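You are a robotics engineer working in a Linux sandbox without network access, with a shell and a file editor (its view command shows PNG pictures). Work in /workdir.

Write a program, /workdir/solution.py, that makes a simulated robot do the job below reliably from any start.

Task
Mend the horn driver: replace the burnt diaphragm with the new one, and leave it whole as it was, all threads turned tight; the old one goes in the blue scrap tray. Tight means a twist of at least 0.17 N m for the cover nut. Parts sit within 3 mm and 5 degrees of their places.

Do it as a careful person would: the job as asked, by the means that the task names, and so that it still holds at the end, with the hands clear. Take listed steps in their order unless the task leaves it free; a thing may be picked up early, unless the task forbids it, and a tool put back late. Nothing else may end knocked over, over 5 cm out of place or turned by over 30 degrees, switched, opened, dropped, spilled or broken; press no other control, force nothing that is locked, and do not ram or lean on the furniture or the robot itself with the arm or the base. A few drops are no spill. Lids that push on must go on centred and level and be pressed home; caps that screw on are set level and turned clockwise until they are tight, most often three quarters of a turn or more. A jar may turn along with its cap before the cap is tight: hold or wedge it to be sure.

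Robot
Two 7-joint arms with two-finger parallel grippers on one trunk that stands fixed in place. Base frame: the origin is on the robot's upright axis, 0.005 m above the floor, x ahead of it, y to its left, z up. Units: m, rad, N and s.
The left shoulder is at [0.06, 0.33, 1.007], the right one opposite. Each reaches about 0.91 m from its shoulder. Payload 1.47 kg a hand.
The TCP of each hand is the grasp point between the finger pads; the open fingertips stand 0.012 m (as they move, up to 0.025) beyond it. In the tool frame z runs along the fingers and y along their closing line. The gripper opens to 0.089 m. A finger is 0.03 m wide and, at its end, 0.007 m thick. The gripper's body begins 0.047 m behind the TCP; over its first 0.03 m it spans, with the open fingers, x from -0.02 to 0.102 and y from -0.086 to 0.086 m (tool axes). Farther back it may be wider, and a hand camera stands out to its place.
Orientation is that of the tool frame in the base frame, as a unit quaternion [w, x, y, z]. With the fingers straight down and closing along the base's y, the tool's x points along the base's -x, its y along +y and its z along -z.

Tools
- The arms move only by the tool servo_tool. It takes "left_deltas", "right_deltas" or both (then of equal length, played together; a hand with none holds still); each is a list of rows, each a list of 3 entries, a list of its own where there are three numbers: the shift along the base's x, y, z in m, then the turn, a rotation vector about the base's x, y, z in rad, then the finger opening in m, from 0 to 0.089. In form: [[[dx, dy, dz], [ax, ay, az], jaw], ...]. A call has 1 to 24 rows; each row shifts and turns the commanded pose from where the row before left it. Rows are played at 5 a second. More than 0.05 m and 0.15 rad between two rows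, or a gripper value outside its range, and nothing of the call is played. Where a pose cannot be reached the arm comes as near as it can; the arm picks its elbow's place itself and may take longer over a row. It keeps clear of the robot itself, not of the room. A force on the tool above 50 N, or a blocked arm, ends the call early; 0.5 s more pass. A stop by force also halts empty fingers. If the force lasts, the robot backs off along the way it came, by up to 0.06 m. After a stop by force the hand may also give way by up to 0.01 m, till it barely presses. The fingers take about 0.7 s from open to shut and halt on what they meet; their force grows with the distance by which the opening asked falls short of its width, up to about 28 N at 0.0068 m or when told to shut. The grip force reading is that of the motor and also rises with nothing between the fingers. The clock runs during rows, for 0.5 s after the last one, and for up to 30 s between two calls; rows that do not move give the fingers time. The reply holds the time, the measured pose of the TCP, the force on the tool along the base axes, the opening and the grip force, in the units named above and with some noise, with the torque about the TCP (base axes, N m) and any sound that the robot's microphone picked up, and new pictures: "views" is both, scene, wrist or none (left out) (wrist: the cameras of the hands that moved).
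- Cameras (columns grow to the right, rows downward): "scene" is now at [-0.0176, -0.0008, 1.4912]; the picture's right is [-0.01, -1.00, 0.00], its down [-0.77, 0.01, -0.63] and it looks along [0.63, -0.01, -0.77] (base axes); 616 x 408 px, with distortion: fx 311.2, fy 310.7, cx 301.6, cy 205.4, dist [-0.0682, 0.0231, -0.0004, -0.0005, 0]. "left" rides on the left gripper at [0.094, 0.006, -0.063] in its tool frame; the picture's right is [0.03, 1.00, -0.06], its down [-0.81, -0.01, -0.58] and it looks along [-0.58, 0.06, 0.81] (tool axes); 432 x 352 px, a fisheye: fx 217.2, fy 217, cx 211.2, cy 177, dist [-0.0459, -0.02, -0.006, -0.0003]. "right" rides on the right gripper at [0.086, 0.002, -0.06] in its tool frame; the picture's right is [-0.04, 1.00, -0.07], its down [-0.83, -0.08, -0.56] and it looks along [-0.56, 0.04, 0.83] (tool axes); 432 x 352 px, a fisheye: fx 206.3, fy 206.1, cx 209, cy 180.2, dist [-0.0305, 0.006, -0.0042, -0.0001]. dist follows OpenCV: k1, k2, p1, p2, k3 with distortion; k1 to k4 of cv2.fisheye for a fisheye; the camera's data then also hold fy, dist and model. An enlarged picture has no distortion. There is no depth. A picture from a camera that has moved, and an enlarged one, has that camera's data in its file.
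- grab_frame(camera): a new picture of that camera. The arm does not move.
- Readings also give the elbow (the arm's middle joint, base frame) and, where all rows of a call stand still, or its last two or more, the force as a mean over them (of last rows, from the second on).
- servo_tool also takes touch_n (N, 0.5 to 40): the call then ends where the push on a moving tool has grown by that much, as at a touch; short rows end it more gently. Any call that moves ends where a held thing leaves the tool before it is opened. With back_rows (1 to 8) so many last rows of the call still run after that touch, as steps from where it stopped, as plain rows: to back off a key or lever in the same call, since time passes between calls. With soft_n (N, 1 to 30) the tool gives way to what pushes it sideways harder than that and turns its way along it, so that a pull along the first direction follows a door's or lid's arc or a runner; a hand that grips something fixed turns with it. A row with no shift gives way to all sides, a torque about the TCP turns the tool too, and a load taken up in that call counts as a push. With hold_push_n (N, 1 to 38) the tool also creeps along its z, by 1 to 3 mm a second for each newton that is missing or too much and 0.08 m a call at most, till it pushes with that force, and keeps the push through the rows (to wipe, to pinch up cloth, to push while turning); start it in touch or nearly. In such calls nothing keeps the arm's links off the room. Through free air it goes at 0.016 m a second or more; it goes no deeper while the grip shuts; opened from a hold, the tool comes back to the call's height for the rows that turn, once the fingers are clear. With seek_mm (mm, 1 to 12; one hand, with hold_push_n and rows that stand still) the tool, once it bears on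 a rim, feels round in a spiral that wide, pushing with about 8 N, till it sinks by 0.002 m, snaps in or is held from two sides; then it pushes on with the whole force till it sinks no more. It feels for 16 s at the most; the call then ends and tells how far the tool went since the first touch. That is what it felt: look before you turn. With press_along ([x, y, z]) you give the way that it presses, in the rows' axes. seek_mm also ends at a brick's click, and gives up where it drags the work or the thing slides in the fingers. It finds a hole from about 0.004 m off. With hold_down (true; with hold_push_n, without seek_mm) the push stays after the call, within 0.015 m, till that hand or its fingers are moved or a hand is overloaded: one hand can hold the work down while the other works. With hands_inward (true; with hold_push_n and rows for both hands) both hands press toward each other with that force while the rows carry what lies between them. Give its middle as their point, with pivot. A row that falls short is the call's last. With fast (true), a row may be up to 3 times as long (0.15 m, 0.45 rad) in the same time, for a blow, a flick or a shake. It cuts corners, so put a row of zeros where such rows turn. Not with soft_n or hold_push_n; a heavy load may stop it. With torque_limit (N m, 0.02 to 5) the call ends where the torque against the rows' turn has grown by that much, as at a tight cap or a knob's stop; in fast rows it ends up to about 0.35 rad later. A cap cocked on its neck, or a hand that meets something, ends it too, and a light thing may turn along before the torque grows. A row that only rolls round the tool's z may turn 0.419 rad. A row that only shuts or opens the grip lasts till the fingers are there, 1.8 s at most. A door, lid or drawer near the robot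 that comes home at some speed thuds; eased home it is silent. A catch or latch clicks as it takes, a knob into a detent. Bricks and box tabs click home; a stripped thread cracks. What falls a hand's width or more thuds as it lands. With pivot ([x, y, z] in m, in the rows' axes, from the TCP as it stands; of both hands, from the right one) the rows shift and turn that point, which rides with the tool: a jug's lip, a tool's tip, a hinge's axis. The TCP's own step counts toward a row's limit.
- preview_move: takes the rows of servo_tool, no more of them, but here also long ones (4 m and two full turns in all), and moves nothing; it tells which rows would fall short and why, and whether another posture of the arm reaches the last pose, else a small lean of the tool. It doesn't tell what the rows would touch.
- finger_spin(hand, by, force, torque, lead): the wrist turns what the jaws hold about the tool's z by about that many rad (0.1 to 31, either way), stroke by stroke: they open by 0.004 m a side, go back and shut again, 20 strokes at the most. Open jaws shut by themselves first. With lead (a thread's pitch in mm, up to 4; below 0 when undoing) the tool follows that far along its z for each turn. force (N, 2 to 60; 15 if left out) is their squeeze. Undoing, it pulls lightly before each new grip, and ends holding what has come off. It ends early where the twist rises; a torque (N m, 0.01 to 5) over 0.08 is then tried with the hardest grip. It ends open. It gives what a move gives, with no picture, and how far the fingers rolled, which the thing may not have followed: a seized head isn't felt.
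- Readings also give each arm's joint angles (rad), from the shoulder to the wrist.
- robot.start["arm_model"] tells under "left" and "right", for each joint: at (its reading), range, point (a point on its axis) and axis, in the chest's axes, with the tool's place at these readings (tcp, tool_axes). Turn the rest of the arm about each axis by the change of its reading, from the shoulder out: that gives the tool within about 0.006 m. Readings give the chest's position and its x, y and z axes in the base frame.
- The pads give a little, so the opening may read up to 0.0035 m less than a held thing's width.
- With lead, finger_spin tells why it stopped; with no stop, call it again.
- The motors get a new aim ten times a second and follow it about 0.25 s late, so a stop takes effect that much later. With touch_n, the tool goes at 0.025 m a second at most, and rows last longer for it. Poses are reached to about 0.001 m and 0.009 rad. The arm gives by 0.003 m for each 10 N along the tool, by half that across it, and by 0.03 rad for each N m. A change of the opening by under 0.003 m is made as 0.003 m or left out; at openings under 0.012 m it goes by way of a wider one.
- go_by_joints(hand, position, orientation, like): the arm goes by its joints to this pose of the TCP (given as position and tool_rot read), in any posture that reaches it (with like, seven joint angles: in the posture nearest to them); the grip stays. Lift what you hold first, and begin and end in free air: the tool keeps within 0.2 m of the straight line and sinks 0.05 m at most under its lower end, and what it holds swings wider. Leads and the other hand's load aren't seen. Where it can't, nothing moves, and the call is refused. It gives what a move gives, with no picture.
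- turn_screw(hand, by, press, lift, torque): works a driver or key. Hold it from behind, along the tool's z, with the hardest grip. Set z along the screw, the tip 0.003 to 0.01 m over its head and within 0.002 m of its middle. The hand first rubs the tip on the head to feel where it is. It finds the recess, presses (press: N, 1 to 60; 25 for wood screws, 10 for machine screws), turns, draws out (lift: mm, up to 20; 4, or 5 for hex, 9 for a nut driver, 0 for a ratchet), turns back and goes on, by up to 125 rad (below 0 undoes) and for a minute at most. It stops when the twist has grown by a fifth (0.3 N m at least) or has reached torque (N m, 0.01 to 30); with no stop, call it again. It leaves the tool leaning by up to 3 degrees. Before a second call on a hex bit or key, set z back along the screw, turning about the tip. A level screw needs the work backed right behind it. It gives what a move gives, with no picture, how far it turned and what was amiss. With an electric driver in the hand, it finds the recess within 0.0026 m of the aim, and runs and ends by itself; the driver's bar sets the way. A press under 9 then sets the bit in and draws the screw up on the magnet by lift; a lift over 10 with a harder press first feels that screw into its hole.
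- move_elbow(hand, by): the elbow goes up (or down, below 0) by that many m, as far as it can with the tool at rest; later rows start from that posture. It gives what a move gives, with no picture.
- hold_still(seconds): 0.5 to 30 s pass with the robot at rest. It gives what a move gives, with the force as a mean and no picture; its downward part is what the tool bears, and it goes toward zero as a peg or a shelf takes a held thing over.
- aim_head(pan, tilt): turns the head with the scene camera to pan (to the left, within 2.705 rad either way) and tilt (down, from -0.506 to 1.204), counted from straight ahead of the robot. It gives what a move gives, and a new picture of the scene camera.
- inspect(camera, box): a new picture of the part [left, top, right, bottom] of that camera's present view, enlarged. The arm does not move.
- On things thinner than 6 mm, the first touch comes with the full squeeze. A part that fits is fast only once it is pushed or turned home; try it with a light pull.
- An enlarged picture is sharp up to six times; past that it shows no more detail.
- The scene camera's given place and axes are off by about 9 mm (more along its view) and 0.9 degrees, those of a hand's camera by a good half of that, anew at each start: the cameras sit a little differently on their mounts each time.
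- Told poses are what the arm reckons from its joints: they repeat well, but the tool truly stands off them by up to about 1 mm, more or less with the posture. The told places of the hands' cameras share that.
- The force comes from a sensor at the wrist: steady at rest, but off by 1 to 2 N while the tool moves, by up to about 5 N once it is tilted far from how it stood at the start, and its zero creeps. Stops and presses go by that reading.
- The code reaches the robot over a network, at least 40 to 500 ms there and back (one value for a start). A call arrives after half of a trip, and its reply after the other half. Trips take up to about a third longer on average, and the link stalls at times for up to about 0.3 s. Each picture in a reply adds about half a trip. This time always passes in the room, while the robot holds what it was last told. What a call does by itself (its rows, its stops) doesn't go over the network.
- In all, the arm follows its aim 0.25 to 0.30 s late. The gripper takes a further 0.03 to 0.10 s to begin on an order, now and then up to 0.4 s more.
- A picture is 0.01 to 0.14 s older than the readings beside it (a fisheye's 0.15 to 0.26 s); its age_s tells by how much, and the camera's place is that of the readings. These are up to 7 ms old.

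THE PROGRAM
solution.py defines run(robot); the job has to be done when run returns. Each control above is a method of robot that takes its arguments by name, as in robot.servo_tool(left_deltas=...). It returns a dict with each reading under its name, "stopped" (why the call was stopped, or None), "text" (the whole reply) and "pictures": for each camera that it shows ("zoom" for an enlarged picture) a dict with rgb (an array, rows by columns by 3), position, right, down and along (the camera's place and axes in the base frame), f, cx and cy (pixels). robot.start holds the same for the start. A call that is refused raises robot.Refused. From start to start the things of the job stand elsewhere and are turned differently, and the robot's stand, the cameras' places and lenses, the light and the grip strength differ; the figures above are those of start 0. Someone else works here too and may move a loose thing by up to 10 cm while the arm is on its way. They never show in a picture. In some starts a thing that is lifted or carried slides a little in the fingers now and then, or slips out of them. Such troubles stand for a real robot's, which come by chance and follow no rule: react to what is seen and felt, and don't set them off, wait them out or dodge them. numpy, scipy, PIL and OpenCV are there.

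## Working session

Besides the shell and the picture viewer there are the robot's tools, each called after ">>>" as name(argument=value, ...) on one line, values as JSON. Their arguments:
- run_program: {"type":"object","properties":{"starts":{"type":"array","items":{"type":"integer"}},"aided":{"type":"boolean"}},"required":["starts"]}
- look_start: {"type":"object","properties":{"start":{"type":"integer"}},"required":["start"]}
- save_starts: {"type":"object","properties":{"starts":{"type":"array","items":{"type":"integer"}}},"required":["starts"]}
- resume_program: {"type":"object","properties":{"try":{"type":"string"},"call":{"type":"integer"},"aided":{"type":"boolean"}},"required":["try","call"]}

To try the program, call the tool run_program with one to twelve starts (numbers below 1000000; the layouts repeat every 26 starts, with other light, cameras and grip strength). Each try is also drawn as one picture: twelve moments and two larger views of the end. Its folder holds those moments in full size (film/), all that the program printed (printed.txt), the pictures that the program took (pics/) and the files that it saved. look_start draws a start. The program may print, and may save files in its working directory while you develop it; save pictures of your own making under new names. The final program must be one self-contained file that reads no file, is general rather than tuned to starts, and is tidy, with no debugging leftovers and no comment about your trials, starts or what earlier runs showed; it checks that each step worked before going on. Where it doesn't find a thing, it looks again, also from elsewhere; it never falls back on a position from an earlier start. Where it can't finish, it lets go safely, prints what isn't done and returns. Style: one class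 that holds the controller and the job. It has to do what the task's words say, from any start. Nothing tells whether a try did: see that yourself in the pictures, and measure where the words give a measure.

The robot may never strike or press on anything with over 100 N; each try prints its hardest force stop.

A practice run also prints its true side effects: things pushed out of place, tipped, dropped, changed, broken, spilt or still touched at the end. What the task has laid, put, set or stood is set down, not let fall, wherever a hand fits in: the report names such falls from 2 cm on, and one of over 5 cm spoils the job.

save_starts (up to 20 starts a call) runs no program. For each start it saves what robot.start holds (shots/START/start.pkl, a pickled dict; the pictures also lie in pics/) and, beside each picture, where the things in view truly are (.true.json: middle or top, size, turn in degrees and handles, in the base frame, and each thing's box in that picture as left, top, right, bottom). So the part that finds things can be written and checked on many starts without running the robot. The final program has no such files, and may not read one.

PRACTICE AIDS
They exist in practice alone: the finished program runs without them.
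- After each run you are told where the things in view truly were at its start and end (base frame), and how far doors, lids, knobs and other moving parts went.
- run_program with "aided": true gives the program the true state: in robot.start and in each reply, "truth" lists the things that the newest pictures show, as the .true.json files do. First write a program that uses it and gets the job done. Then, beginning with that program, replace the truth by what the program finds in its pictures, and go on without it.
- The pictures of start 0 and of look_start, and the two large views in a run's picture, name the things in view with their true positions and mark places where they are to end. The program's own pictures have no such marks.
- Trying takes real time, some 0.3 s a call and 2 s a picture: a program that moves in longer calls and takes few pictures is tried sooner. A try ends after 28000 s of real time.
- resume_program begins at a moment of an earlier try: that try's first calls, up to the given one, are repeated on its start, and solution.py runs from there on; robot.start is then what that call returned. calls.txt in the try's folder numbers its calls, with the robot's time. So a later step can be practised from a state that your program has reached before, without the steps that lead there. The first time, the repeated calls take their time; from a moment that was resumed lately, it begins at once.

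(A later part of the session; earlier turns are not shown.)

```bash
        line = np.arange(-reach, reach, cell)
        points = np.stack(np.meshgrid(centre[0] + line, centre[1] + line, self.bench + 0.7 * TRAY_RIM), -1)[:, :, 0]
        blue = COLOURS['deep blue'](*cv2.split(picture['tints'])) & ~self.silhouettes(picture, 0.004)
        plan = self.sample(blue.astype(np.float32), self.project(picture, points))[0] > 0.5
        patches = cv2.findContours(plan.astype(np.uint8), cv2.RETR_EXTERNAL, cv2.CHAIN_APPROX_NONE)[0]
        boxes = [box for box in map(cv2.minAreaRect, patches) if 0.035 < min(box[1]) * cell < 0.13]
        if not boxes:
            return None
        middle, size, angle = max(boxes, key=lambda box: min(box[1]))
        pose = np.r_[centre[:2] - reach + np.array(middle) * cell, self.bench, np.radians(angle), 0, 0]
        return SimpleNamespace(pose=pose, size=np.array(size) * cell)

    # ------------------------------------------------------------------ room on the bench

    def silhouettes(self, picture, margin, tray=False):
        """A mask of the known things in a picture."""
        bodies = [(thing.pose[:3] + self.circle(self.radius(thing) + margin, 24), self.height(thing))
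                  for thing in self.standing()]
        if tray:
            corners = np.array([[1, 1, 0], [1, -1, 0], [-1, -1, 0], [-1, 1, 0]]) * np.r_[self.tray.size / 2 + margin, 0]
            bodies.append((self.tray.pose[:3] + self.frame(self.tray.pose).apply(corners), TRAY_RIM))
        mask = np.zeros(picture['rgb'].shape[:2], np.uint8)
        for foot, height in bodies:
            pixels = np.clip(self.project(picture, np.vstack([foot, foot + height * UP])), -5000, 5000)
            cv2.fillConvexPoly(mask, cv2.convexHull(pixels.astype(np.int32)), 1)
        return mask > 0

    def map_bench(self, picture):
        """Maps the room between the other things on the bench, and how high they can be at most."""
        tints = picture['tints']
        slope = np.linalg.norm(np.dstack([cv2.Sobel(tints, -1, 1, 0), cv2.Sobel(tints, -1, 0, 1)]), axis=2) / 8
        plain = (np.hypot(tints[..., 0], tints[..., 1]) < 0.09) & (tints[..., 2] > -0.8) & (slope < 0.035)
        labels = ndimage.label(ndimage.binary_erosion(plain, iterations=2))[0]
        bench = labels == 1 + np.bincount(labels.ravel(), minlength=2)[1:].argmax()
        bench = ndimage.binary_dilation(bench, iterations=4)
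        outline = cv2.fillConvexPoly(np.zeros(bench.shape, np.float32), cv2.convexHull(cv2.findNonZero(np.uint8(bench))), 1)
        labels = ndimage.label(~(bench | self.silhouettes(picture, 0.014, tray=True)))[0]
        clutter = ((labels > 0) & (np.bincount(labels.ravel())[labels] > 25)).astype(np.float32)
        cell, levels = 0.005, np.arange(0, 0.2, 0.005)
        points = np.stack(np.meshgrid(np.arange(0.3, 1.05, cell), np.arange(-0.7, 0.8, cell), self.bench), -1)[:, :, 0]
        on_bench = self.sample(outline, self.project(picture, points))[0] > 0.5
        hidden = self.sample(clutter, self.project(picture, points[:, :, None] + levels[:, None] * UP))[0] > 0.5
        self.map = SimpleNamespace(points=points, cell=cell, height=np.cumprod(hidden, 2).sum(2) * 0.005 * on_bench,
                                   room=ndimage.distance_transform_edt(on_bench & ~hidden[..., 0]) * cell)

    def mapped(self, layer, points):
        return self.sample(layer, (points[..., :2] - self.map.points[0, 0, :2]) / self.map.cell)[0]

    def skyline(self, points, but=None):
        """The level of the highest thing under each point."""
        level = self.bench + self.mapped(self.map.height, points)
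        outside = self.outside_tray(points)
        level = np.maximum(level, self.bench + TRAY_RIM * ((outside > -TRAY_WALL) & (outside < 0.012)))
        for thing in self.standing(but):
            tubes = thing.tubes * self.scale
            tops = thing.pose[:3] + self.frame(thing.pose).apply(tubes[:, [0, 1, 3]])
            for top, radius in zip(tops, tubes[:, 4]):
                under = np.linalg.norm(points[..., :2] - top[:2], axis=-1) < radius + 0.003
                level = np.maximum(level, top[2] * under)
        return level

    def crowding(self, tcp, yaw, lean, jaw, but):
        """How deep the hand would reach into other things."""
        tip = np.interp(jaw, *FINGERTIP)
        fingers = [(x, side * (jaw / 2 + out), z) for x in (-0.015, 0, 0.015) for side in (-1, 1)
                   for out, z in ((0.008, tip), (0.014, tip - 0.016), (0.025, -0.012), (0.04, -0.028))]
        body = [(x, y, -0.04) for x in np.arange(-0.04, 0.125, 0.02) for y in np.arange(-0.08, 0.085, 0.02)
                if abs(y) < 0.05 or abs(x) < 0.05]
        points = tcp + self.attitude(yaw, lean).apply(fingers + body)
        depths = np.maximum(self.skyline(points, but) - points[:, 2], 0)
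        return depths.max() + depths.mean()

    def stance(self, hand, part, point, offset, yaw, count=24, leans=(0.0,)):
        """The cost, yaw and lean that best bring an offset (tool axes) to a point.

        The yaws tried are count even steps round from the given one."""
        choices = []
        for turn in self.wrap(2 * np.pi / count * np.arange(count)):
            roll = self.wrap(yaw + turn - self.bearing(hand, point))
            for lean in leans if abs(roll) < ROLL + 0.1 else ():
                heading = self.bearing(hand, point) + roll
                tcp = point - self.attitude(heading, lean).apply(offset) + 0.015 * abs(lean) * UP
                cost = (50 * max(0, self.overreach(hand, tcp + 0.025 * UP, heading, lean))
                        + 10 * self.crowding(tcp, heading, lean, part.width * self.scale + 0.01, part)
                        + 0.3 * abs(lean) + 0.006 * abs(turn) + 0.001 * roll ** 2)
                choices.append((cost, heading, lean))
        return min(choices)

    def room(self, points, things):
        """The distance from points to the nearest of some things, the tray, the clutter or the bench's edge."""
        gaps = [np.linalg.norm(points[:, :2] - thing.pose[:2], axis=1) - self.radius(thing) for thing in things]
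        return np.min([self.mapped(self.map.room, points), self.outside_tray(points), *gaps], axis=0)

    def free_place(self, part, hands):
        """A roomy place near the driver that the given hands can reach."""
        points = self.map.points.reshape(-1, 3)
        room = self.room(points, self.standing(part)) - self.radius(part)
        away = np.linalg.norm(points - self.driver.pose[:3], axis=1)
        cost = np.abs(away - 0.16) + 2 * np.maximum(0.055 - room, 0) + 30 * np.maximum(0.025 - room, 0)
        for hand in hands:
            cost += 50 * np.maximum(self.overreach(hand, points + TRAVEL * UP) + 0.01, 0)
        return points[cost.argmin()]

    # ------------------------------------------------------------------ finding things

    def overview(self, pan=0.1):
        """A picture of the bench from the head, with the arms out of the way."""
        for hand in self.hands:
            self.rest(hand)
        self.call('aim_head', pan=pan, tilt=0.8)
        self.call('hold_still', seconds=1.0)
        self.head.lens = self.snap(self.head)['raw']
        rows, columns = self.head.lens['rgb'].shape[:2]
        return self.enlarge(self.head, [0.2 * columns, 0.25 * rows, 0.8 * columns, 0.72 * rows])

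    def bench_poses(self, rise=0.0):
        """Level poses all over the part of the bench that the arms can reach."""
        grid = np.meshgrid(np.arange(0.4, 0.95, 0.003), np.arange(-0.65, 0.7, 0.003), self.bench + rise, 0, 0, 0)
        return np.stack(grid, -1).reshape(-1, 6)

    def from_head(self, name, spot):
        """What spot finds in a picture from the head, which turns to both sides if need be."""
        for pan in (0.1, -0.35, 0.55):
            found = spot(self.overview(pan))
            if found is not None:
                return found
        raise RuntimeError(f'the {name} was not found')

    def survey_driver(self):
        """Finds the driver roughly, from the head."""
        def spot(picture):
            poses = self.bench_poses()
            if self.cover.mounted:
                poses = poses[self.coloured(picture, self.cover, poses + np.r_[self.cover.seat, 0, 0, 0])]
            else:
                poses = poses[np.linalg.norm(poses[:, :2] - self.driver.pose[:2], axis=1) < 0.15]
            if not len(poses):
                return None
            tubes = self.assembly()
            pose = self.fit([picture], tubes[~tubes[:, :2].any(1)], poses, slack=0.002)[0]
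            pose[3] = 0.0 if self.driver.pose is None else self.driver.pose[3]
            poses = self.around(pose, 0.012, 0.002, turns=np.radians(np.arange(-60, 60, 3)))
            pose, score = self.fit([self.zoom(self.head, pose[:3] + 0.05 * UP, 0.1)], tubes, poses, (0, 1, 3), 0.0014)
            return pose if score > 0.25 else None
        self.set_driver(self.from_head('driver', spot))

    def survey_bench(self):
        """Finds the tray and the new diaphragm from the head, and maps the rest."""
        self.tray = self.from_head('tray', lambda picture: self.spot_tray(picture, np.array([0.45, 0.0]), 0.55))
        if not self.new.mounted:
            self.new.pose = self.from_head(
                self.new.name, lambda picture: self.spot([picture], self.new, self.bench_poses(), slack=0.002))
        self.map_bench(self.overview())

    def calibrate(self, hand, marks):
        """Finds how a hand's camera truly sits, and where some parts are, by seeing them from all round.

        A shift of camera and parts together along the vertical stays open."""
        lift = np.array([self.height(mark) * UP for mark in marks])
        guess = np.array([mark.pose[:3] for mark in marks]) + lift
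        tops, fix, views = guess, hand.fix, []

        def misses(x):
            angles = [(self.project(self.corrected(raw, x[:6]), x[6:].reshape(-1, 3)) - pixels) / raw['f']
                      for raw, pixels in views]
            return np.r_[np.ravel(angles) / 0.001, x[:3] / 0.004, x[3:6] / 0.01, (x[6:] - guess.ravel()) / 0.03]

        for roll, height in ((2.0, 0.15), (2.0, 0.065), (0.0, 0.065), (-2.0, 0.065), (-2.0, 0.15)):
            self.travel(hand, tops[0], self.bearing(hand, tops[0]) + roll * hand.side, jaw=0.089,
                        height=max(tops[0, 2] - self.bench, 0.07) + height)
            if hand.white is None:
                self.snap(hand)
            reach = 0.026 if views else 0.05
            picture = self.zoom(hand, tops[0] - lift[0], self.radius(marks[0]) + reach - 0.01)
            poses = self.around(np.r_[tops[0] - lift[0], marks[0].pose[3:]], reach, 0.002, np.arange(-0.024, 0.025, 0.008))
            seen = []
            for mark in marks:
                if seen:
                    seat = self.frame(seen[0]).apply(mark.seat - marks[0].seat) * self.scale
                    poses = self.around(seen[0] + np.r_[seat, 0, 0, 0], 0.012, 0.001)
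                seen.append(self.spot([picture], mark, poses, (0, 1, 2), 0.0007 if seen else 0.0014))
                if seen[-1] is None:
                    raise RuntimeError(f'the {mark.name} is not where it was seen')
                seen[-1][3] = mark.pose[3]
            views.append((picture['raw'], self.project(picture, np.array(seen)[:, :3] + lift)))
            result = least_squares(misses, np.r_[fix, tops.ravel()], loss='soft_l1', x_scale='jac')
            fix, tops = result.x[:6], result.x[6:].reshape(-1, 3)
        if np.abs(result.fun).max() > 7:
            raise RuntimeError(f'the views of the {marks[0].name} do not agree')
        hand.fix = fix
        return tops, self.axes(picture['raw']) @ UP

    def check_driver(self, hand):
        """Measures the driver's pose from above, and looks for it afresh if it has been moved away."""
        for _ in range(3):
            centre = self.driver.pose[:3]
            bearing = self.bearing(hand, centre)
            yaw = bearing + np.clip(hand.yaw - bearing, -2.0, 2.0)
            self.travel(hand, centre - 0.03 * self.along(yaw), yaw, jaw=0.089, height=TRAVEL + 0.02)
            picture = self.zoom(hand, centre + POST_TOP * UP, 0.078)
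            poses = self.around(self.driver.pose, 0.016, 0.002, turns=np.radians(np.arange(-12, 13, 3)))
            pose, score = self.fit([picture], self.assembly(), poses, (0, 1, 3), 0.0014)
            if score > 0.35:
                self.set_driver(pose)
                return picture
            self.survey_driver()
        raise RuntimeError('the driver cannot be made out')

    def examine(self, hand, part, pose):
        """The whole pose of a part that lies about there, from two views, or None."""
        pictures = []
        for roll in (0.9, -0.9):
            yaw = self.bearing(hand, pose) + roll
            self.travel(hand, pose[:3] - 0.03 * self.along(yaw), yaw, jaw=0.089, height=TRAVEL + 0.02)
            pictures.append(self.zoom(hand, pose[:3], self.radius(part) + 0.035))
        turns = np.radians(np.arange(-60, 60, 3)) if part is self.cover else (0,)
        pose = self.spot(pictures, part, self.around(pose, 0.026, 0.002, np.arange(-0.024, 0.025, 0.004)), (0, 1, 2, 4, 5), 0.0014)
        return None if pose is None else self.spot(pictures, part, self.around(pose, 0, 1, turns=turns), (0, 1, 2, 4, 5))

    def resting_poses(self, part, centre, reach):
        """Where a stray part could lie about a centre: on the bench, in the tray, on the cover or on the driver."""
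        poses = self.around(np.r_[centre[:2], self.bench, part.pose[3], 0, 0], reach, 0.003)
        poses[:, 2] += TRAY_FLOOR * (self.outside_tray(poses) < 0)
        for thing in self.standing(part):
            away = np.linalg.norm(poses[:, :2] - thing.pose[:2], axis=1)
            if thing.colour == part.colour:
                poses = poses[away > self.radius(thing)]
            elif not thing.threaded:
                top = thing.pose[2] + thing.tubes[0, 3] * self.scale
                poses[:, 2] = np.maximum(poses[:, 2], top * (away < self.radius(thing)))
        return poses

    def search(self, part):
        """Finds a part that has been moved or has fallen: from the hand, and from the head."""
        hand, last = self.main, part.pose[:3].copy()
        behind = self.driver.pose[:3] + [0.1, 0, 0]
        views = [(hand, last), (self.head, last), (hand, behind)] + [(self.head, last + to) for to in self.circle(0.22, 6)]
        for camera, centre in views:
            centre = np.r_[centre[:2], self.bench]
            if camera is hand:
                yaw = self.bearing(hand, centre)
                self.travel(hand, centre + 0.02 * self.along(yaw), yaw, jaw=0.089, height=0.24)
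            else:
                self.overview()
            picture = self.zoom(camera, centre + 0.02 * UP, 0.14 + self.radius(part))
            pose = self.spot([picture], part, self.resting_poses(part, centre, 0.15), (0, 1, 2), 0.002)
            if pose is not None:
                pose = self.examine(hand, part, pose)
            if pose is not None:
                part.pose, part.lost = pose, False
                return
        raise RuntimeError(f'the {part.name} was not found')

    def sight(self, hand, part):
        """Measures a part's place from close by; it counts as lost if it isn't there."""
        picture = self.zoom(hand, part.pose[:3], self.radius(part) + 0.014)
        turns = np.radians(np.arange(-60, 60, 3)) if part is self.cover else (0,)
        pose = self.spot([picture], part, self.around(part.pose, 0.018, 0.001))
        if pose is None:
            part.lost = not part.mounted
            raise RuntimeError(f'the {part.name} is not where it was')
        part.pose = self.spot([picture], part, self.around(pose, 0, 1, turns=turns)) if part is self.cover else pose

    def sight_tray(self, hand):
        """Measures the tray from above, following it till two looks agree."""
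        for _ in range(4):
            centre = self.tray.pose[:3]
            yaw = self.bearing(hand, centre)
            self.travel(hand, centre - 0.05 * self.along(yaw), yaw)
            tray = self.spot_tray(self.snap(hand), centre, 0.22)
            if tray is None:
                break
            self.tray = tray
            if np.linalg.norm(tray.pose[:3] - centre) < 0.02 and tray.size.min() > 0.068:
                return
        raise RuntimeError('the tray is not where it was')

    # ------------------------------------------------------------------ handling

    def check_hold(self, hand):
        part = hand.holding
        if part and self.read(hand, 'width') < 0.5 * part.width:
            part.pose, part.lost, hand.holding = self.held_pose(hand), True, None
            raise RuntimeError(f'the {part.name} slipped out of the fingers')

    def note_hold(self, hand, part, pose):
        position, rotation = self.measured(hand)
        hand.holding, part.pose, part.mounted = part, pose, False
        part.offset, part.grip_yaw = rotation.inv().apply(pose[:3] - position), hand.yaw - pose[3]

    def held_pose(self, hand):
        position, rotation = self.measured(hand)
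        return np.r_[position + rotation.apply(hand.holding.offset), hand.yaw - hand.holding.grip_yaw, 0, 0]

    def sight_held(self, hand):
        """Measures how the part sits in the fingers; returns its tilt."""
        part, expected = hand.holding, self.held_pose(hand)
        picture = self.zoom(hand, expected[:3], self.radius(part) + 0.008)
        pose = self.spot([picture], part, self.around(expected, 0.01, 0.001, (-0.004, 0)), (0, 1, 2, 4, 5))
        if pose is None:
            raise RuntimeError(f'the {part.name} cannot be made out in the fingers')
        tilt = np.hypot(*pose[4:])
        if abs(pose[2] - expected[2]) < 0.002 and tilt < 0.05:
            pose = self.fit([picture], part.tubes, self.around(np.r_[expected[:3], pose[3], 0, 0], 0.01, 0.001))[0]
        self.note_hold(hand, part, pose)
        return tilt

    def grip_stance(self, hand, part):
        offset = (np.interp(part.width * self.scale, *FINGERTIP) + part.grip) * UP
        if part is self.cover or part.mounted:
            return self.stance(hand, part, part.pose[:3], offset, part.pose[3] + part.grip_yaw, 6)
        return self.stance(hand, part, part.pose[:3], offset, hand.yaw, leans=(0.0, 0.1, 0.2, 0.3, 0.4))

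    def reach_for(self, hand, part, yaw, lean=0.0):
        """Brings the open fingers round a part, after a last look from just above it."""
        def grip_point():
            tip = part.pose[:3] + (part.grip + 0.013 * lean) * UP
            return tip - self.attitude(yaw, lean).apply(UP) * np.interp(part.width * self.scale, *FINGERTIP)
        above = (self.height(part) - part.grip + 0.008) * UP
        if part.mounted:
            above[2] = max(above[2], (STUD_TOP - part.seat[2]) * self.scale + 0.003)
        self.travel(hand, grip_point(), yaw, lean, part.width * self.scale + 0.012)
        self.move(hand, grip_point() + above, guard=6, pause=2)
        self.sight(hand, part)
        self.settle(hand, grip_point() + above)
        self.move(hand, grip_point(), guard=6, step=0.003, pause=2)

    def grasp(self, hand, part):
        self.move(hand, jaw=0.0, pause=2)
        if abs(self.read(hand, 'width') - part.width * self.scale) > 0.004:
            raise RuntimeError(f'the fingers missed the {part.name}')

    def release(self, hand):
        if hand.holding:
            hand.holding.pose, hand.holding = self.held_pose(hand), None
        self.move(hand, jaw=min(0.089, self.read(hand, 'width') + 0.009), pause=1)
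        self.move(hand, hand.position + 0.03 * UP, step=0.01)

    def pick(self, hand, part):
        if part.threaded and part.mounted:
            self.unscrew(hand, part)
        else:
            self.reach_for(hand, part, *self.grip_stance(hand, part)[1:])
            self.grasp(hand, part)
        self.note_hold(hand, part, part.pose)
        self.move(hand, hand.position + 0.025 * UP, guard=14)

    def put_down(self, hand, hands=()):
        """Sets what the hand holds on a free place of the bench, where these hands reach it too."""
        part = hand.holding
        place = self.free_place(part, [hand, self.main, *hands])
        _, yaw, lean = self.stance(hand, part, place, part.offset, hand.yaw, leans=(hand.lean,))
        goal = place - self.attitude(yaw, lean).apply(part.offset)
        self.travel(hand, goal, yaw, lean)
        self.move(hand, goal + 0.012 * UP, guard=5)
        self.touch_down(hand, goal[2])
        self.release(hand)
        part.pose[2] = self.bench
        self.sight(hand, part)

    def lower_onto_seat(self, hand, part, first_touch, home):
        """Lowers a held part till it is no more than home over its seat, feeling round for the way in."""
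        seat = self.seat_pose(part)
        if part.threaded:
            yaw = self.stroke_yaws(hand, part, seat)[1]
        elif part is self.cover:
            yaw = self.stance(hand, part, seat[:3], part.offset, seat[3] + part.grip_yaw, 3)[1]
        else:
            yaw = self.stance(hand, part, seat[:3], part.offset, seat[3], 6)[1]
        turned = part.grip_yaw
        self.travel(hand, seat[:3] - self.attitude(yaw).apply(part.offset), yaw)
        clear = (STUD_TOP - part.seat[2]) * self.scale + 0.008
        self.move(hand, seat[:3] - self.attitude(yaw).apply(part.offset) + clear * UP, guard=5, pause=2)
        if self.sight_held(hand) > 0.07:
            raise RuntimeError(f'the {part.name} hangs askew in the fingers')
        self.move(hand, yaw=yaw + part.grip_yaw - turned)
        goal = seat[:3] - self.measured(hand)[1].apply(part.offset)
        self.settle(hand, goal + clear * UP)
        self.move(hand, goal + (first_touch + 0.003) * UP, guard=5)
        for aside in np.vstack([np.zeros(3), self.circle(0.001, 6), self.circle(0.002, 8)]):
            self.settle(hand, goal + hand.rotation.apply(aside) + (first_touch + 0.003) * UP)
            gap = self.touch_down(hand, goal[2], 5.0)
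            if gap < home:
                return gap
            self.move(hand, np.r_[hand.position[:2], goal[2] + first_touch + 0.003])
        raise RuntimeError(f'the {part.name} does not go onto its seat')

    def slide_driver(self, pose):
        """Slides the driver along the bench by its throat."""
        hand = self.main
        for _ in range(4):
            self.check_driver(hand)
            way = pose - self.driver.pose
            if np.linalg.norm(way[:2]) < 0.002 and abs(way[3]) < 0.04:
                return
            offset = (np.interp(self.cover.width, *FINGERTIP) + self.cover.grip) * UP
            yaw = self.stance(hand, self.cover, self.cover.pose[:3], offset, self.driver.pose[3], 6)[1]
            self.reach_for(hand, self.cover, yaw)
            self.grasp(hand, self.cover)
            goal = np.r_[self.read(hand, 'position')[:2] + way[:2], hand.position[2]]
            self.move(hand, goal, yaw=yaw + way[3], step=0.003, turn=0.02, pause=2)
            self.move(hand, 2 * goal - np.r_[self.read(hand, 'position')[:2], goal[2]], step=0.002, pause=2)
            short = goal[:2] - self.read(hand, 'position')[:2]
            self.move(hand, np.r_[goal[:2] - short, goal[2]])
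            self.release(hand)
            self.set_driver(pose - np.r_[short, 0, 0, 0, 0])

    # ------------------------------------------------------------------ threads

    def stroke_yaws(self, hand, nut, pose):
        """The two ends of the widest turn that the hand has room for on a nut."""
        yaws = self.bearing(hand, pose) + np.linspace(-ROLL, ROLL, 13)
        tcp = pose[:3] + (np.interp(nut.width, *FINGERTIP) + nut.grip) * UP
        depths = np.array([self.crowding(tcp, yaw, 0.0, nut.width, nut) for yaw in yaws])
        spans = [(first, last) for first in range(13) for last in range(first + 4, 13)]
        first, last = min(spans, key=lambda span: depths[span[0]:span[1] + 1].max() - 0.001 * (span[1] - span[0]))
        return yaws[first], yaws[last]

    def stroke(self, hand, yaw, level, pull=0.0, **options):
        """Shuts the fingers and turns them to a yaw, following the thread to a level."""
        path = self.line(hand, jaw=0.0) + self.line(hand, np.r_[hand.position[:2], level], yaw, jaw=0.0, turn=0.4175)
        path += [path[-1] + np.r_[pull * UP, 0, 0, 0]] * (3 if pull else 1)
        return self.play(hand, path, **options)

    def regrip(self, hand, nut, yaw, position):
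        """Opens the fingers and turns them back round the nut."""
        jaw = nut.width * self.scale + 0.01
        path = self.line(hand, jaw=jaw, lean=0.0) + self.line(hand, position, lean=0.0, jaw=jaw)
        count = int(abs(yaw - hand.yaw) / 0.4175) + 1
        path += [np.r_[position, heading, 0, jaw] for heading in np.linspace(hand.yaw, yaw, count + 1)[1:]]
        stopped = self.play(hand, path + path[-1:] * 2)
        if stopped:
            raise RuntimeError(stopped)

    def unscrew(self, hand, nut):
        """Undoes a nut stroke by stroke, till a light pull lifts it."""
        first, last = self.stroke_yaws(hand, nut, nut.pose)
        self.reach_for(hand, nut, first)
        position, foot = hand.position.copy(), hand.position[2] - nut.pose[2]
        highest = position[2] - nut.proud + THREAD_LENGTH * self.scale
        for _ in range(int(75 / (last - first))):
            idle = self.read(hand, 'contact_force')[2]
            position[2] = min(position[2] + LEAD * (last - first), highest)
            stopped = self.stroke(hand, last, position[2], pull=0.0022)
            nut.pose[2] = position[2] - foot
            nut.proud = nut.pose[2] - self.seat_pose(nut)[2]
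            if abs(self.read(hand, 'width') - nut.width * self.scale) > 0.004:
                raise RuntimeError(f'the fingers missed {nut.name}')
            if not stopped and idle - self.read(hand, 'contact_force')[2] < 2.8:
                self.move(hand, hand.position + 0.002 * UP, pause=2)
                if idle - self.read(hand, 'contact_force')[2] < 4.0:
                    nut.pose[2] = self.read(hand, 'position')[2] - foot
                    return
            self.regrip(hand, nut, first, position)
        raise RuntimeError(f'{nut.name} does not come off')

    def screw_down(self, hand, nut):
        """Runs the nut in the fingers down its stud till the twist rises, and tightens it."""
        last, first = self.stroke_yaws(hand, nut, self.seat_pose(nut))
        lowest = self.seat_pose(nut)[2] + nut.grip + np.interp(nut.width, *FINGERTIP)
        position = hand.position.copy()
        for _ in range(int(75 / (first - last))):
            position[2] = max(position[2] - LEAD * (first - last), lowest)
            stopped = self.stroke(hand, last, position[2], torque_limit=0.12)
            self.regrip(hand, nut, first, position)
            nut.proud = position[2] - lowest
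            if stopped and self.tighten(hand):
                return
            if stopped:
                self.regrip(hand, nut, first, position)
        raise RuntimeError(f'{nut.name} does not get tight')

    def tighten(self, hand):
        """Turns on in small steps and reads the twist at rest; tells whether it got high enough."""
        idle, twists = self.read(hand, 'moment')[2], []
        self.move(hand, jaw=0.0, pause=2)
        while len(twists) < 16 and max(twists, default=0) < TIGHT_AIM:
            self.move(hand, yaw=hand.yaw - 0.04, pause=2)
            twists.append(self.read(hand, 'moment')[2] - idle)
        return max(twists[-3:]) >= TIGHT

    # ------------------------------------------------------------------ the job

    def measure_driver(self):
        """Finds the driver, its size and, by touching its throat, the height of the work."""
        self.survey_driver()
        hand = self.main = min(self.hands, key=lambda hand: self.overreach(hand, self.driver.pose[:3]))
        rough = self.cover.pose[:3].copy()
        tops, upward = self.calibrate(hand, [self.cover] + self.nuts)
        centre = tops[1:, :2].mean(0)
        studs = np.mean((tops[1:, :2] - centre) @ [1, 1j] / (np.array(STUDS) @ [1, 1j]))
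        level = tops[0, 2] + np.interp(0, *FINGERTIP)
        self.travel(hand, centre, hand.yaw, jaw=0.0, height=level + 0.03 - self.bench)
        if not self.play(hand, self.line(hand, hand.position - 0.055 * UP, step=0.0024), touch_n=3.0):
            raise RuntimeError('the throat was not felt')
        self.move(hand, hand.position + 0.004 * UP, pause=2)
        felt = hand.position[2] - 0.004
        felt += self.touch_down(hand, felt) - level
        hand.fix[:3] += felt * upward
        hand.calibrated, self.scale = True, abs(studs)
        self.bench = tops[0, 2] + felt - POST_TOP * self.scale - self.height(self.cover)
        for nut, top in zip(self.nuts, tops[1:]):
            nut.proud = top[2] + felt - self.height(nut) - self.bench - NUT_SEAT * self.scale
        self.set_driver(np.r_[centre, self.bench, np.angle(studs), 0, 0])
        self.head.fix[:3] += self.axes(self.head.lens) @ (self.cover.pose[:3] - rough)

    def bring_driver_near(self):
        """Pulls the driver toward the robot if the hand cannot stand upright over every nut."""
        poses = self.around(self.driver.pose, 0.1, 0.002)
        shifts = poses[:, :3] - self.driver.pose[:3]
        short = np.max([self.overreach(self.main, nut.pose[:3] + 0.055 * UP + shifts) for nut in self.nuts], axis=0)
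        if short[len(short) // 2] < 0.002:
            return
        crowded = np.maximum(self.radius(self.driver) + 0.01 - self.room(poses[:, :3], []), 0)
        goal = poses[np.argmin(np.linalg.norm(shifts, axis=1) + 50 * np.maximum(short + 0.004, 0) + 5 * crowded)]
        if np.linalg.norm(goal[:2] - self.new.pose[:2]) < self.radius(self.driver) + self.radius(self.new) + 0.02:
            self.pick(self.main, self.new)
            self.put_down(self.main)
        if self.home is None:
            self.home = self.driver.pose
        self.slide_driver(goal)

    def put_driver_back(self):
        if self.home is not None:
            self.slide_driver(self.home)

    def lay_ready(self, part, hand):
        """Gets a part to lie flat on the bench where the given hand can take it upright."""
        if part.lost:
            self.search(part)
        flat = abs(part.pose[2] - self.bench) < 0.003 and np.hypot(*part.pose[4:]) < 0.1
        if flat and self.overreach(hand, part.pose[:3] + 0.05 * UP) < 0:
            part.pose[[2, 4, 5]] = self.bench, 0, 0
            return
        if part.mounted:
            self.check_driver(self.main)
        taker = min(self.hands, key=lambda other: self.grip_stance(other, part)[0] + 0.07 * (other is not self.main))
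        self.prepare_hand(taker, part)
        self.pick(taker, part)
        self.put_down(taker, [hand])

    def prepare_hand(self, hand, part):
        """Calibrates a hand's camera, before its first use, on a part that lies on the bench."""
        if not hand.calibrated:
            part.lost = True
            (top,), upward = self.calibrate(hand, [part])
            hand.fix[:3] += (self.bench + self.height(part) - top[2]) * upward
            part.pose[:3], part.lost, hand.calibrated = np.r_[top[:2], self.bench], False, True

    def take_off(self, part):
        self.lay_ready(part, self.main)

    def scrap(self):
        """Sets the burnt diaphragm down in the tray."""
        part, leans = self.old, np.arange(0, 0.55, 0.05)

        def stance(hand, offset):
            return self.stance(hand, part, self.tray.pose[:3] + TRAY_FLOOR * UP, offset, self.tray.pose[3], 24, leans)
        if part.lost:
            self.search(part)
        if not part.mounted:
            self.survey_bench()
        hand = min(self.hands, key=lambda hand: stance(hand, 0.024 * UP)[0] + 0.09 * (hand is not self.main))
        if hand is self.main and part.mounted:
            self.check_driver(hand)
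        else:
            self.lay_ready(part, hand)
            self.prepare_hand(hand, part)
        self.pick(hand, part)
        self.sight_tray(hand)
        _, yaw, lean = stance(hand, part.offset)
        floor = self.tray.pose[:3] + TRAY_FLOOR * UP
        goal = floor + self.radius(part) * np.sin(lean) * UP - self.attitude(yaw, lean).apply(part.offset)
        self.travel(hand, goal, yaw, lean)
        self.move(hand, goal + 0.03 * UP, guard=5)
        self.move(hand, goal + 0.01 * UP, guard=5, step=0.002)
        self.touch_down(hand, goal[2], 2.5)
        self.release(hand)
        part.pose[2] = floor[2]
        self.sight(hand, part)
        self.sight_tray(hand)
        if self.outside_tray(part.pose) > -0.02:
            raise RuntimeError('the burnt diaphragm is not in the tray')

    def mount(self, part, first_touch):
        """Puts a part on its seat, where it may first touch that far over it, and checks that it sits."""
        hand = self.main
        self.lay_ready(part, hand)
        self.check_driver(hand)
        self.pick(hand, part)
        self.lower_onto_seat(hand, part, first_touch * self.scale, 0.0016)
        self.release(hand)
        self.check_seated(hand, part)

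    def check_seated(self, hand, part):
        seat = self.seat_pose(part)
        picture = self.zoom(hand, seat[:3], self.radius(part) + 0.01)
        pose = self.spot([picture], part, self.around(seat, 0.01, 0.001), (0, 1, 4, 5))
        if pose is None or np.linalg.norm(pose[:2] - seat[:2]) > 0.002 or np.hypot(*pose[4:]) > 0.06:
            part.lost = True
            raise RuntimeError(f'the {part.name} does not sit right')
        part.pose, part.mounted, part.proud = seat, True, 0.0

    def fasten(self, nut):
        """Puts a nut on its stud and turns it tight."""
        hand = self.main
        if nut.mounted:
            self.check_driver(hand)
            self.reach_for(hand, nut, self.stroke_yaws(hand, nut, self.seat_pose(nut))[1])
        else:
            self.lay_ready(nut, hand)
            self.check_driver(hand)
            self.pick(hand, nut)
            stud = (STUD_TOP - NUT_SEAT) * self.scale
            nut.proud = self.lower_onto_seat(hand, nut, stud, stud - 0.0025)
            nut.mounted, hand.holding = True, None
        self.screw_down(hand, nut)
        self.release(hand)
        seat = self.seat_pose(nut)
        picture = self.zoom(hand, seat[:3], self.radius(nut) + 0.012)
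        pose = self.spot([picture], nut, self.around(seat, 0, 1, np.arange(-0.002, 0.013, 0.0005)), (2,))
        if pose is None:
            nut.mounted, nut.lost = False, True
            raise RuntimeError(f'{nut.name} is not on its stud')
        nut.pose, nut.proud = pose, pose[2] - seat[2]
        if nut.proud > 0.002:
            raise RuntimeError(f'{nut.name} stands clear of the cover')

    def make_safe(self):
        """After a setback: sets down what is held, opens the fingers and lifts the hands."""
        for hand in self.hands:
            if hand.holding:
                self.move(hand, hand.position + 0.02 * UP)
                self.put_down(hand)
            elif not hand.resting:
                self.release(hand)

    def attempt(self, name, step, tries=6):
        for attempt in range(tries):
            try:
                if attempt:
                    self.make_safe()
                step()
                return True
            except (RuntimeError, self.robot.Refused) as setback:
                print(f'{name}: {setback}')
        return False

    def plan(self):
        return [
            *[(f'unfold the {hand.name} arm', partial(self.unfold, hand)) for hand in self.hands[::-1]],
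            ('find the driver', self.measure_driver),
            ('find the tray and the new diaphragm', self.survey_bench),
            ('bring the driver within reach', self.bring_driver_near),
            *[(f'take off {part.name}', partial(self.take_off, part)) for part in [*self.nuts, self.cover, self.ring]],
            ('scrap the burnt diaphragm', self.scrap),
            ('fit the new diaphragm', partial(self.mount, self.new, 0.003)),
            ('fit the spacer ring', partial(self.mount, self.ring, 0.004)),
            ('fit the cover', partial(self.mount, self.cover, STUD_TOP - POST_TOP)),
            *[(f'tighten {nut.name}', partial(self.fasten, nut)) for nut in self.nuts],
            ('put the driver back in its place', self.put_driver_back),
        ]

    def run(self):
        steps = self.plan()
        while steps and self.attempt(*steps[0]):
            steps.pop(0)
        if steps:
            self.attempt('let go', self.make_safe, 2)
        for hand in self.hands:
            self.attempt('clear the hands', partial(self.rest, hand), 2)
        print('Not done: ' + ', '.join(name for name, _ in steps) if steps else 'The horn driver is mended.')


def run(robot):
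    HornMender(robot).run()
E
cat > dev.py <<'E'


import sys, pickle, traceback, time
np.set_printoptions(precision=4, suppress=True, linewidth=200)
STOP_AFTER = None
class Dev(HornMender):
    def __init__(s, robot):
        s.ncall = 0; s.nfit = 0; s.depth = 0; s.truth = robot.start.get('truth') or []
        super().__init__(robot)
    def log(s, *a): print('%4d %6.1f' % (s.ncall, s.state.get('clock', 0)), ' ' * s.depth, *a)
    def call(s, tool, **k):
        o = super().call(tool, **k); s.ncall += 1
        if o.get('truth'): s.truth = o['truth']
        if tool == 'servo_tool':
            h = 'left' if 'left_deltas' in k else 'right'
            s.log('.', h[0], len(k[h + '_deltas']), {a: b for a, b in k.items() if 'deltas' not in a}, o[h + '_position'], 'F', o[h + '_contact_force'], 'M', o[h + '_moment'], 'w', o[h + '_width'], o[h + '_gripper_force'], 'q', o[h + '_joint angles'], (o['stopped'] or '')[:70])
            extra = [l for l in o['text'].split('\n') if l and not l.startswith(('left', 'right', 'chest', 'head', 'clock', 'stopped'))]
            if extra: s.log('NOTE', extra)
        return o
    def fit(s, pictures, tubes, poses, free=(0, 1), slack=0.0007):
        pose, score = super().fit(pictures, tubes, poses, free, slack); s.nfit += 1
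        who = [f.name for f in traceback.extract_stack()[:-1] if f.name not in ('spot', 'wrapped', '<lambda>')][-1]
        part = next((p.name for p in s.parts if p.tubes is tubes), 'magnet')
        key = {'nut': 'cover nut', 'cov': 'throat cover', 'spa': 'ring', 'bur': 'burnt', 'new': 'new dia', 'mag': 'magnet'}[part[:3]]
        T = [t for t in s.truth if key in t['name'] and 'centre' in t]; err = ''
        if T:
            t = min(T, key=lambda t: np.linalg.norm(pose[:2] - t['centre'][:2]))
            err = 'err %s tilt %s' % (((pose[:3] - np.r_[t['centre'][:2], t['foot_top_z'][0]]) * 1000).round(1), t['tilt'])
        s.log('fit#%d' % s.nfit, who, part, free, pose, 'score %.2f' % score, err)
        pics = [{k: v for k, v in p.items() if k not in ('raw', 'tints')} for p in pictures]
        for p in pics: p['rgb'] = cv2.imencode('.png', p['rgb'])[1]
        white = (s.tints(pictures[-1]['rgb']) - pictures[-1]['tints'])[0, 0]
        pickle.dump(dict(pics=pics, tubes=tubes, pose=pose, guess=poses.mean(0), scale=s.scale, score=score, who=who, part=part, free=free, truth=s.truth, white=white, call=s.ncall), open('f%03d.pkl' % s.nfit, 'wb'))
        return pose, score
    def attempt(s, name, step, tries=6):
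        s.log('=====', name)
        st = {k: v for k, v in s.__dict__.items() if k != 'robot'}
        pickle.dump(st, open('s%04d.pkl' % s.ncall, 'wb'))
        if STOP_AFTER and name.startswith(STOP_AFTER): return False
        return super().attempt(name, step, tries)
def _wrap(name):
    f = getattr(Dev, name)
    def wrapped(s, *a, **k):
        show = lambda v: getattr(v, 'name', None) or (np.round(v, 4) if isinstance(v, (float, np.ndarray)) else '' if isinstance(v, (dict, list)) else v)
        s.log('>', name, *map(show, a)); s.depth += 1
        try: r = f(s, *a, **k)
        except Exception as e:
            if not getattr(e, 'told', 0): s.log('SETBACK', name, repr(e)); e.told = 1
            raise
        finally: s.depth -= 1
        if r is not None and not isinstance(r, dict): s.log('<', name, str(r).replace('\n', ' ').replace('np.float64', ''))
        return r
    setattr(Dev, name, wrapped)
for _n in 'touch_down stance free_place spot_tray calibrate check_driver examine search sight_held pick put_down lower_onto_seat slide_driver stroke_yaws tighten make_safe'.split(): _wrap(_n)
def run(robot):
    out = sys.stdout; sys.stdout = open('log.txt', 'w', buffering=1)
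    try: Dev(robot).run()
    except Exception: traceback.print_exc(file=sys.stdout)
    sys.stdout = out
    L = open('log.txt').read().split('\n')
    print('\n'.join([l[:150] for l in L if 'SETBACK' in l][:6] + [l[:200] for l in L[-2:]]))
E
cat core.py dev.py > solution.py; sed -i "s/^STOP_AFTER = None/STOP_AFTER = 'take off nut 2'/" solution.py; python3 -c "import solution"; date
```

```text
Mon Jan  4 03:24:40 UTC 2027
```

>>> run_program(starts=[10,3], aided=true)

```text
start 10: the program ran to its end; ended at 244 s after 134 calls; force stops 0; side effects: none; picture: runs/012_start10/film.png
truly, at the start (base frame, m): horn driver magnet middle [0.711, 0.058, 0.792], turned -96.0 degrees; new diaphragm middle [0.627, -0.153, 0.761], turned -9.0 degrees; throat cover middle [0.711, 0.058, 0.826], turned -96.0 degrees; cover nut middle [0.763, 0.052, 0.828], turned -4.0 degrees; cover nut middle [0.69, 0.105, 0.828], turned -35.0 degrees; cover nut middle [0.68, 0.016, 0.827], turned -96.0 degrees; blue scrap tray top [0.59, -0.293, 0.757], turned -66.0 degrees; blue scrap tray middle [0.59, -0.293, 0.764], turned -66.0 degrees; brown capacitor middle [0.722, -0.284, 0.769], turned -111.0 degrees
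truly, at the end (base frame, m): horn driver magnet middle [0.648, 0.058, 0.792], turned -89.0 degrees; new diaphragm middle [0.627, -0.153, 0.761], turned -9.0 degrees; throat cover middle [0.647, 0.058, 0.826], turned -88.0 degrees; cover nut middle [0.681, 0.215, 0.762], turned -21.0 degrees; cover nut middle [0.621, 0.102, 0.828], turned -28.0 degrees; cover nut middle [0.623, 0.013, 0.827], turned -88.0 degrees; burnt diaphragm middle [0.649, 0.058, 0.805], turned -89.0 degrees; blue scrap tray top [0.59, -0.293, 0.757], turned -66.0 degrees
truly, parts that move: supply power switch turns from -11 (shut) to 11 (open) degrees: -11 at the start, -11 to -11 on the way, -11 at the end; supply volts knob turns from -135 (shut) to 135 (open) degrees: -135 at the start, -135 to -135 on the way, -135 at the end
Not done: take off nut 2, take off nut 3, take off cover, take off spacer ring, scrap the burnt diaphragm, fit the new diaphragm, fit the spacer ring, fit the cover, tighten nut 1, tighten nut 2, tigh

start 3: the program ran to its end; ended at 195 s after 77 calls; force stops 0; side effects: none; picture: runs/012_start3/film.png
truly, at the start (base frame, m): horn driver magnet middle [0.605, 0.109, 0.794], turned -84.0 degrees; new diaphragm middle [0.602, -0.171, 0.763], turned 151.0 degrees; throat cover middle [0.605, 0.109, 0.828], turned -84.0 degrees; cover nut middle [0.657, 0.114, 0.829], turned -84.0 degrees; cover nut middle [0.575, 0.151, 0.831], turned 3.0 degrees; cover nut middle [0.584, 0.061, 0.83], turned -110.0 degrees; blue scrap tray top [0.706, -0.103, 0.759], turned -155.0 degrees; blue scrap tray middle [0.706, -0.103, 0.766], turned -155.0 degrees
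truly, at the end (base frame, m): horn driver magnet middle [0.605, 0.109, 0.794], turned -84.0 degrees; new diaphragm middle [0.602, -0.171, 0.763], turned 151.0 degrees; throat cover middle [0.604, 0.109, 0.828], turned -84.0 degrees; cover nut middle [0.641, 0.265, 0.764], turned 130.0 degrees; cover nut middle [0.574, 0.151, 0.831], turned 3.0 degrees; cover nut middle [0.584, 0.061, 0.83], turned -110.0 degrees; burnt diaphragm middle [0.605, 0.109, 0.807], turned -84.0 degrees; blue scrap tray top [0.706, -0.103, 0.759], turned -155.0 degrees
truly, parts that move: supply volts knob turns from -135 (shut) to 135 (open) degrees: -135 at the start, -135 to -135 on the way, -135 at the end; supply power switch turns from -11 (shut) to 11 (open) degrees: -11 at the start, -11 to -11 on the way, -11 at the end
Not done: take off nut 2, take off nut 3, take off cover, take off spacer ring, scrap the burnt diaphragm, fit the new diaphragm, fit the spacer ring, fit the cover, tighten nut 1, tighten nut 2, tigh
```

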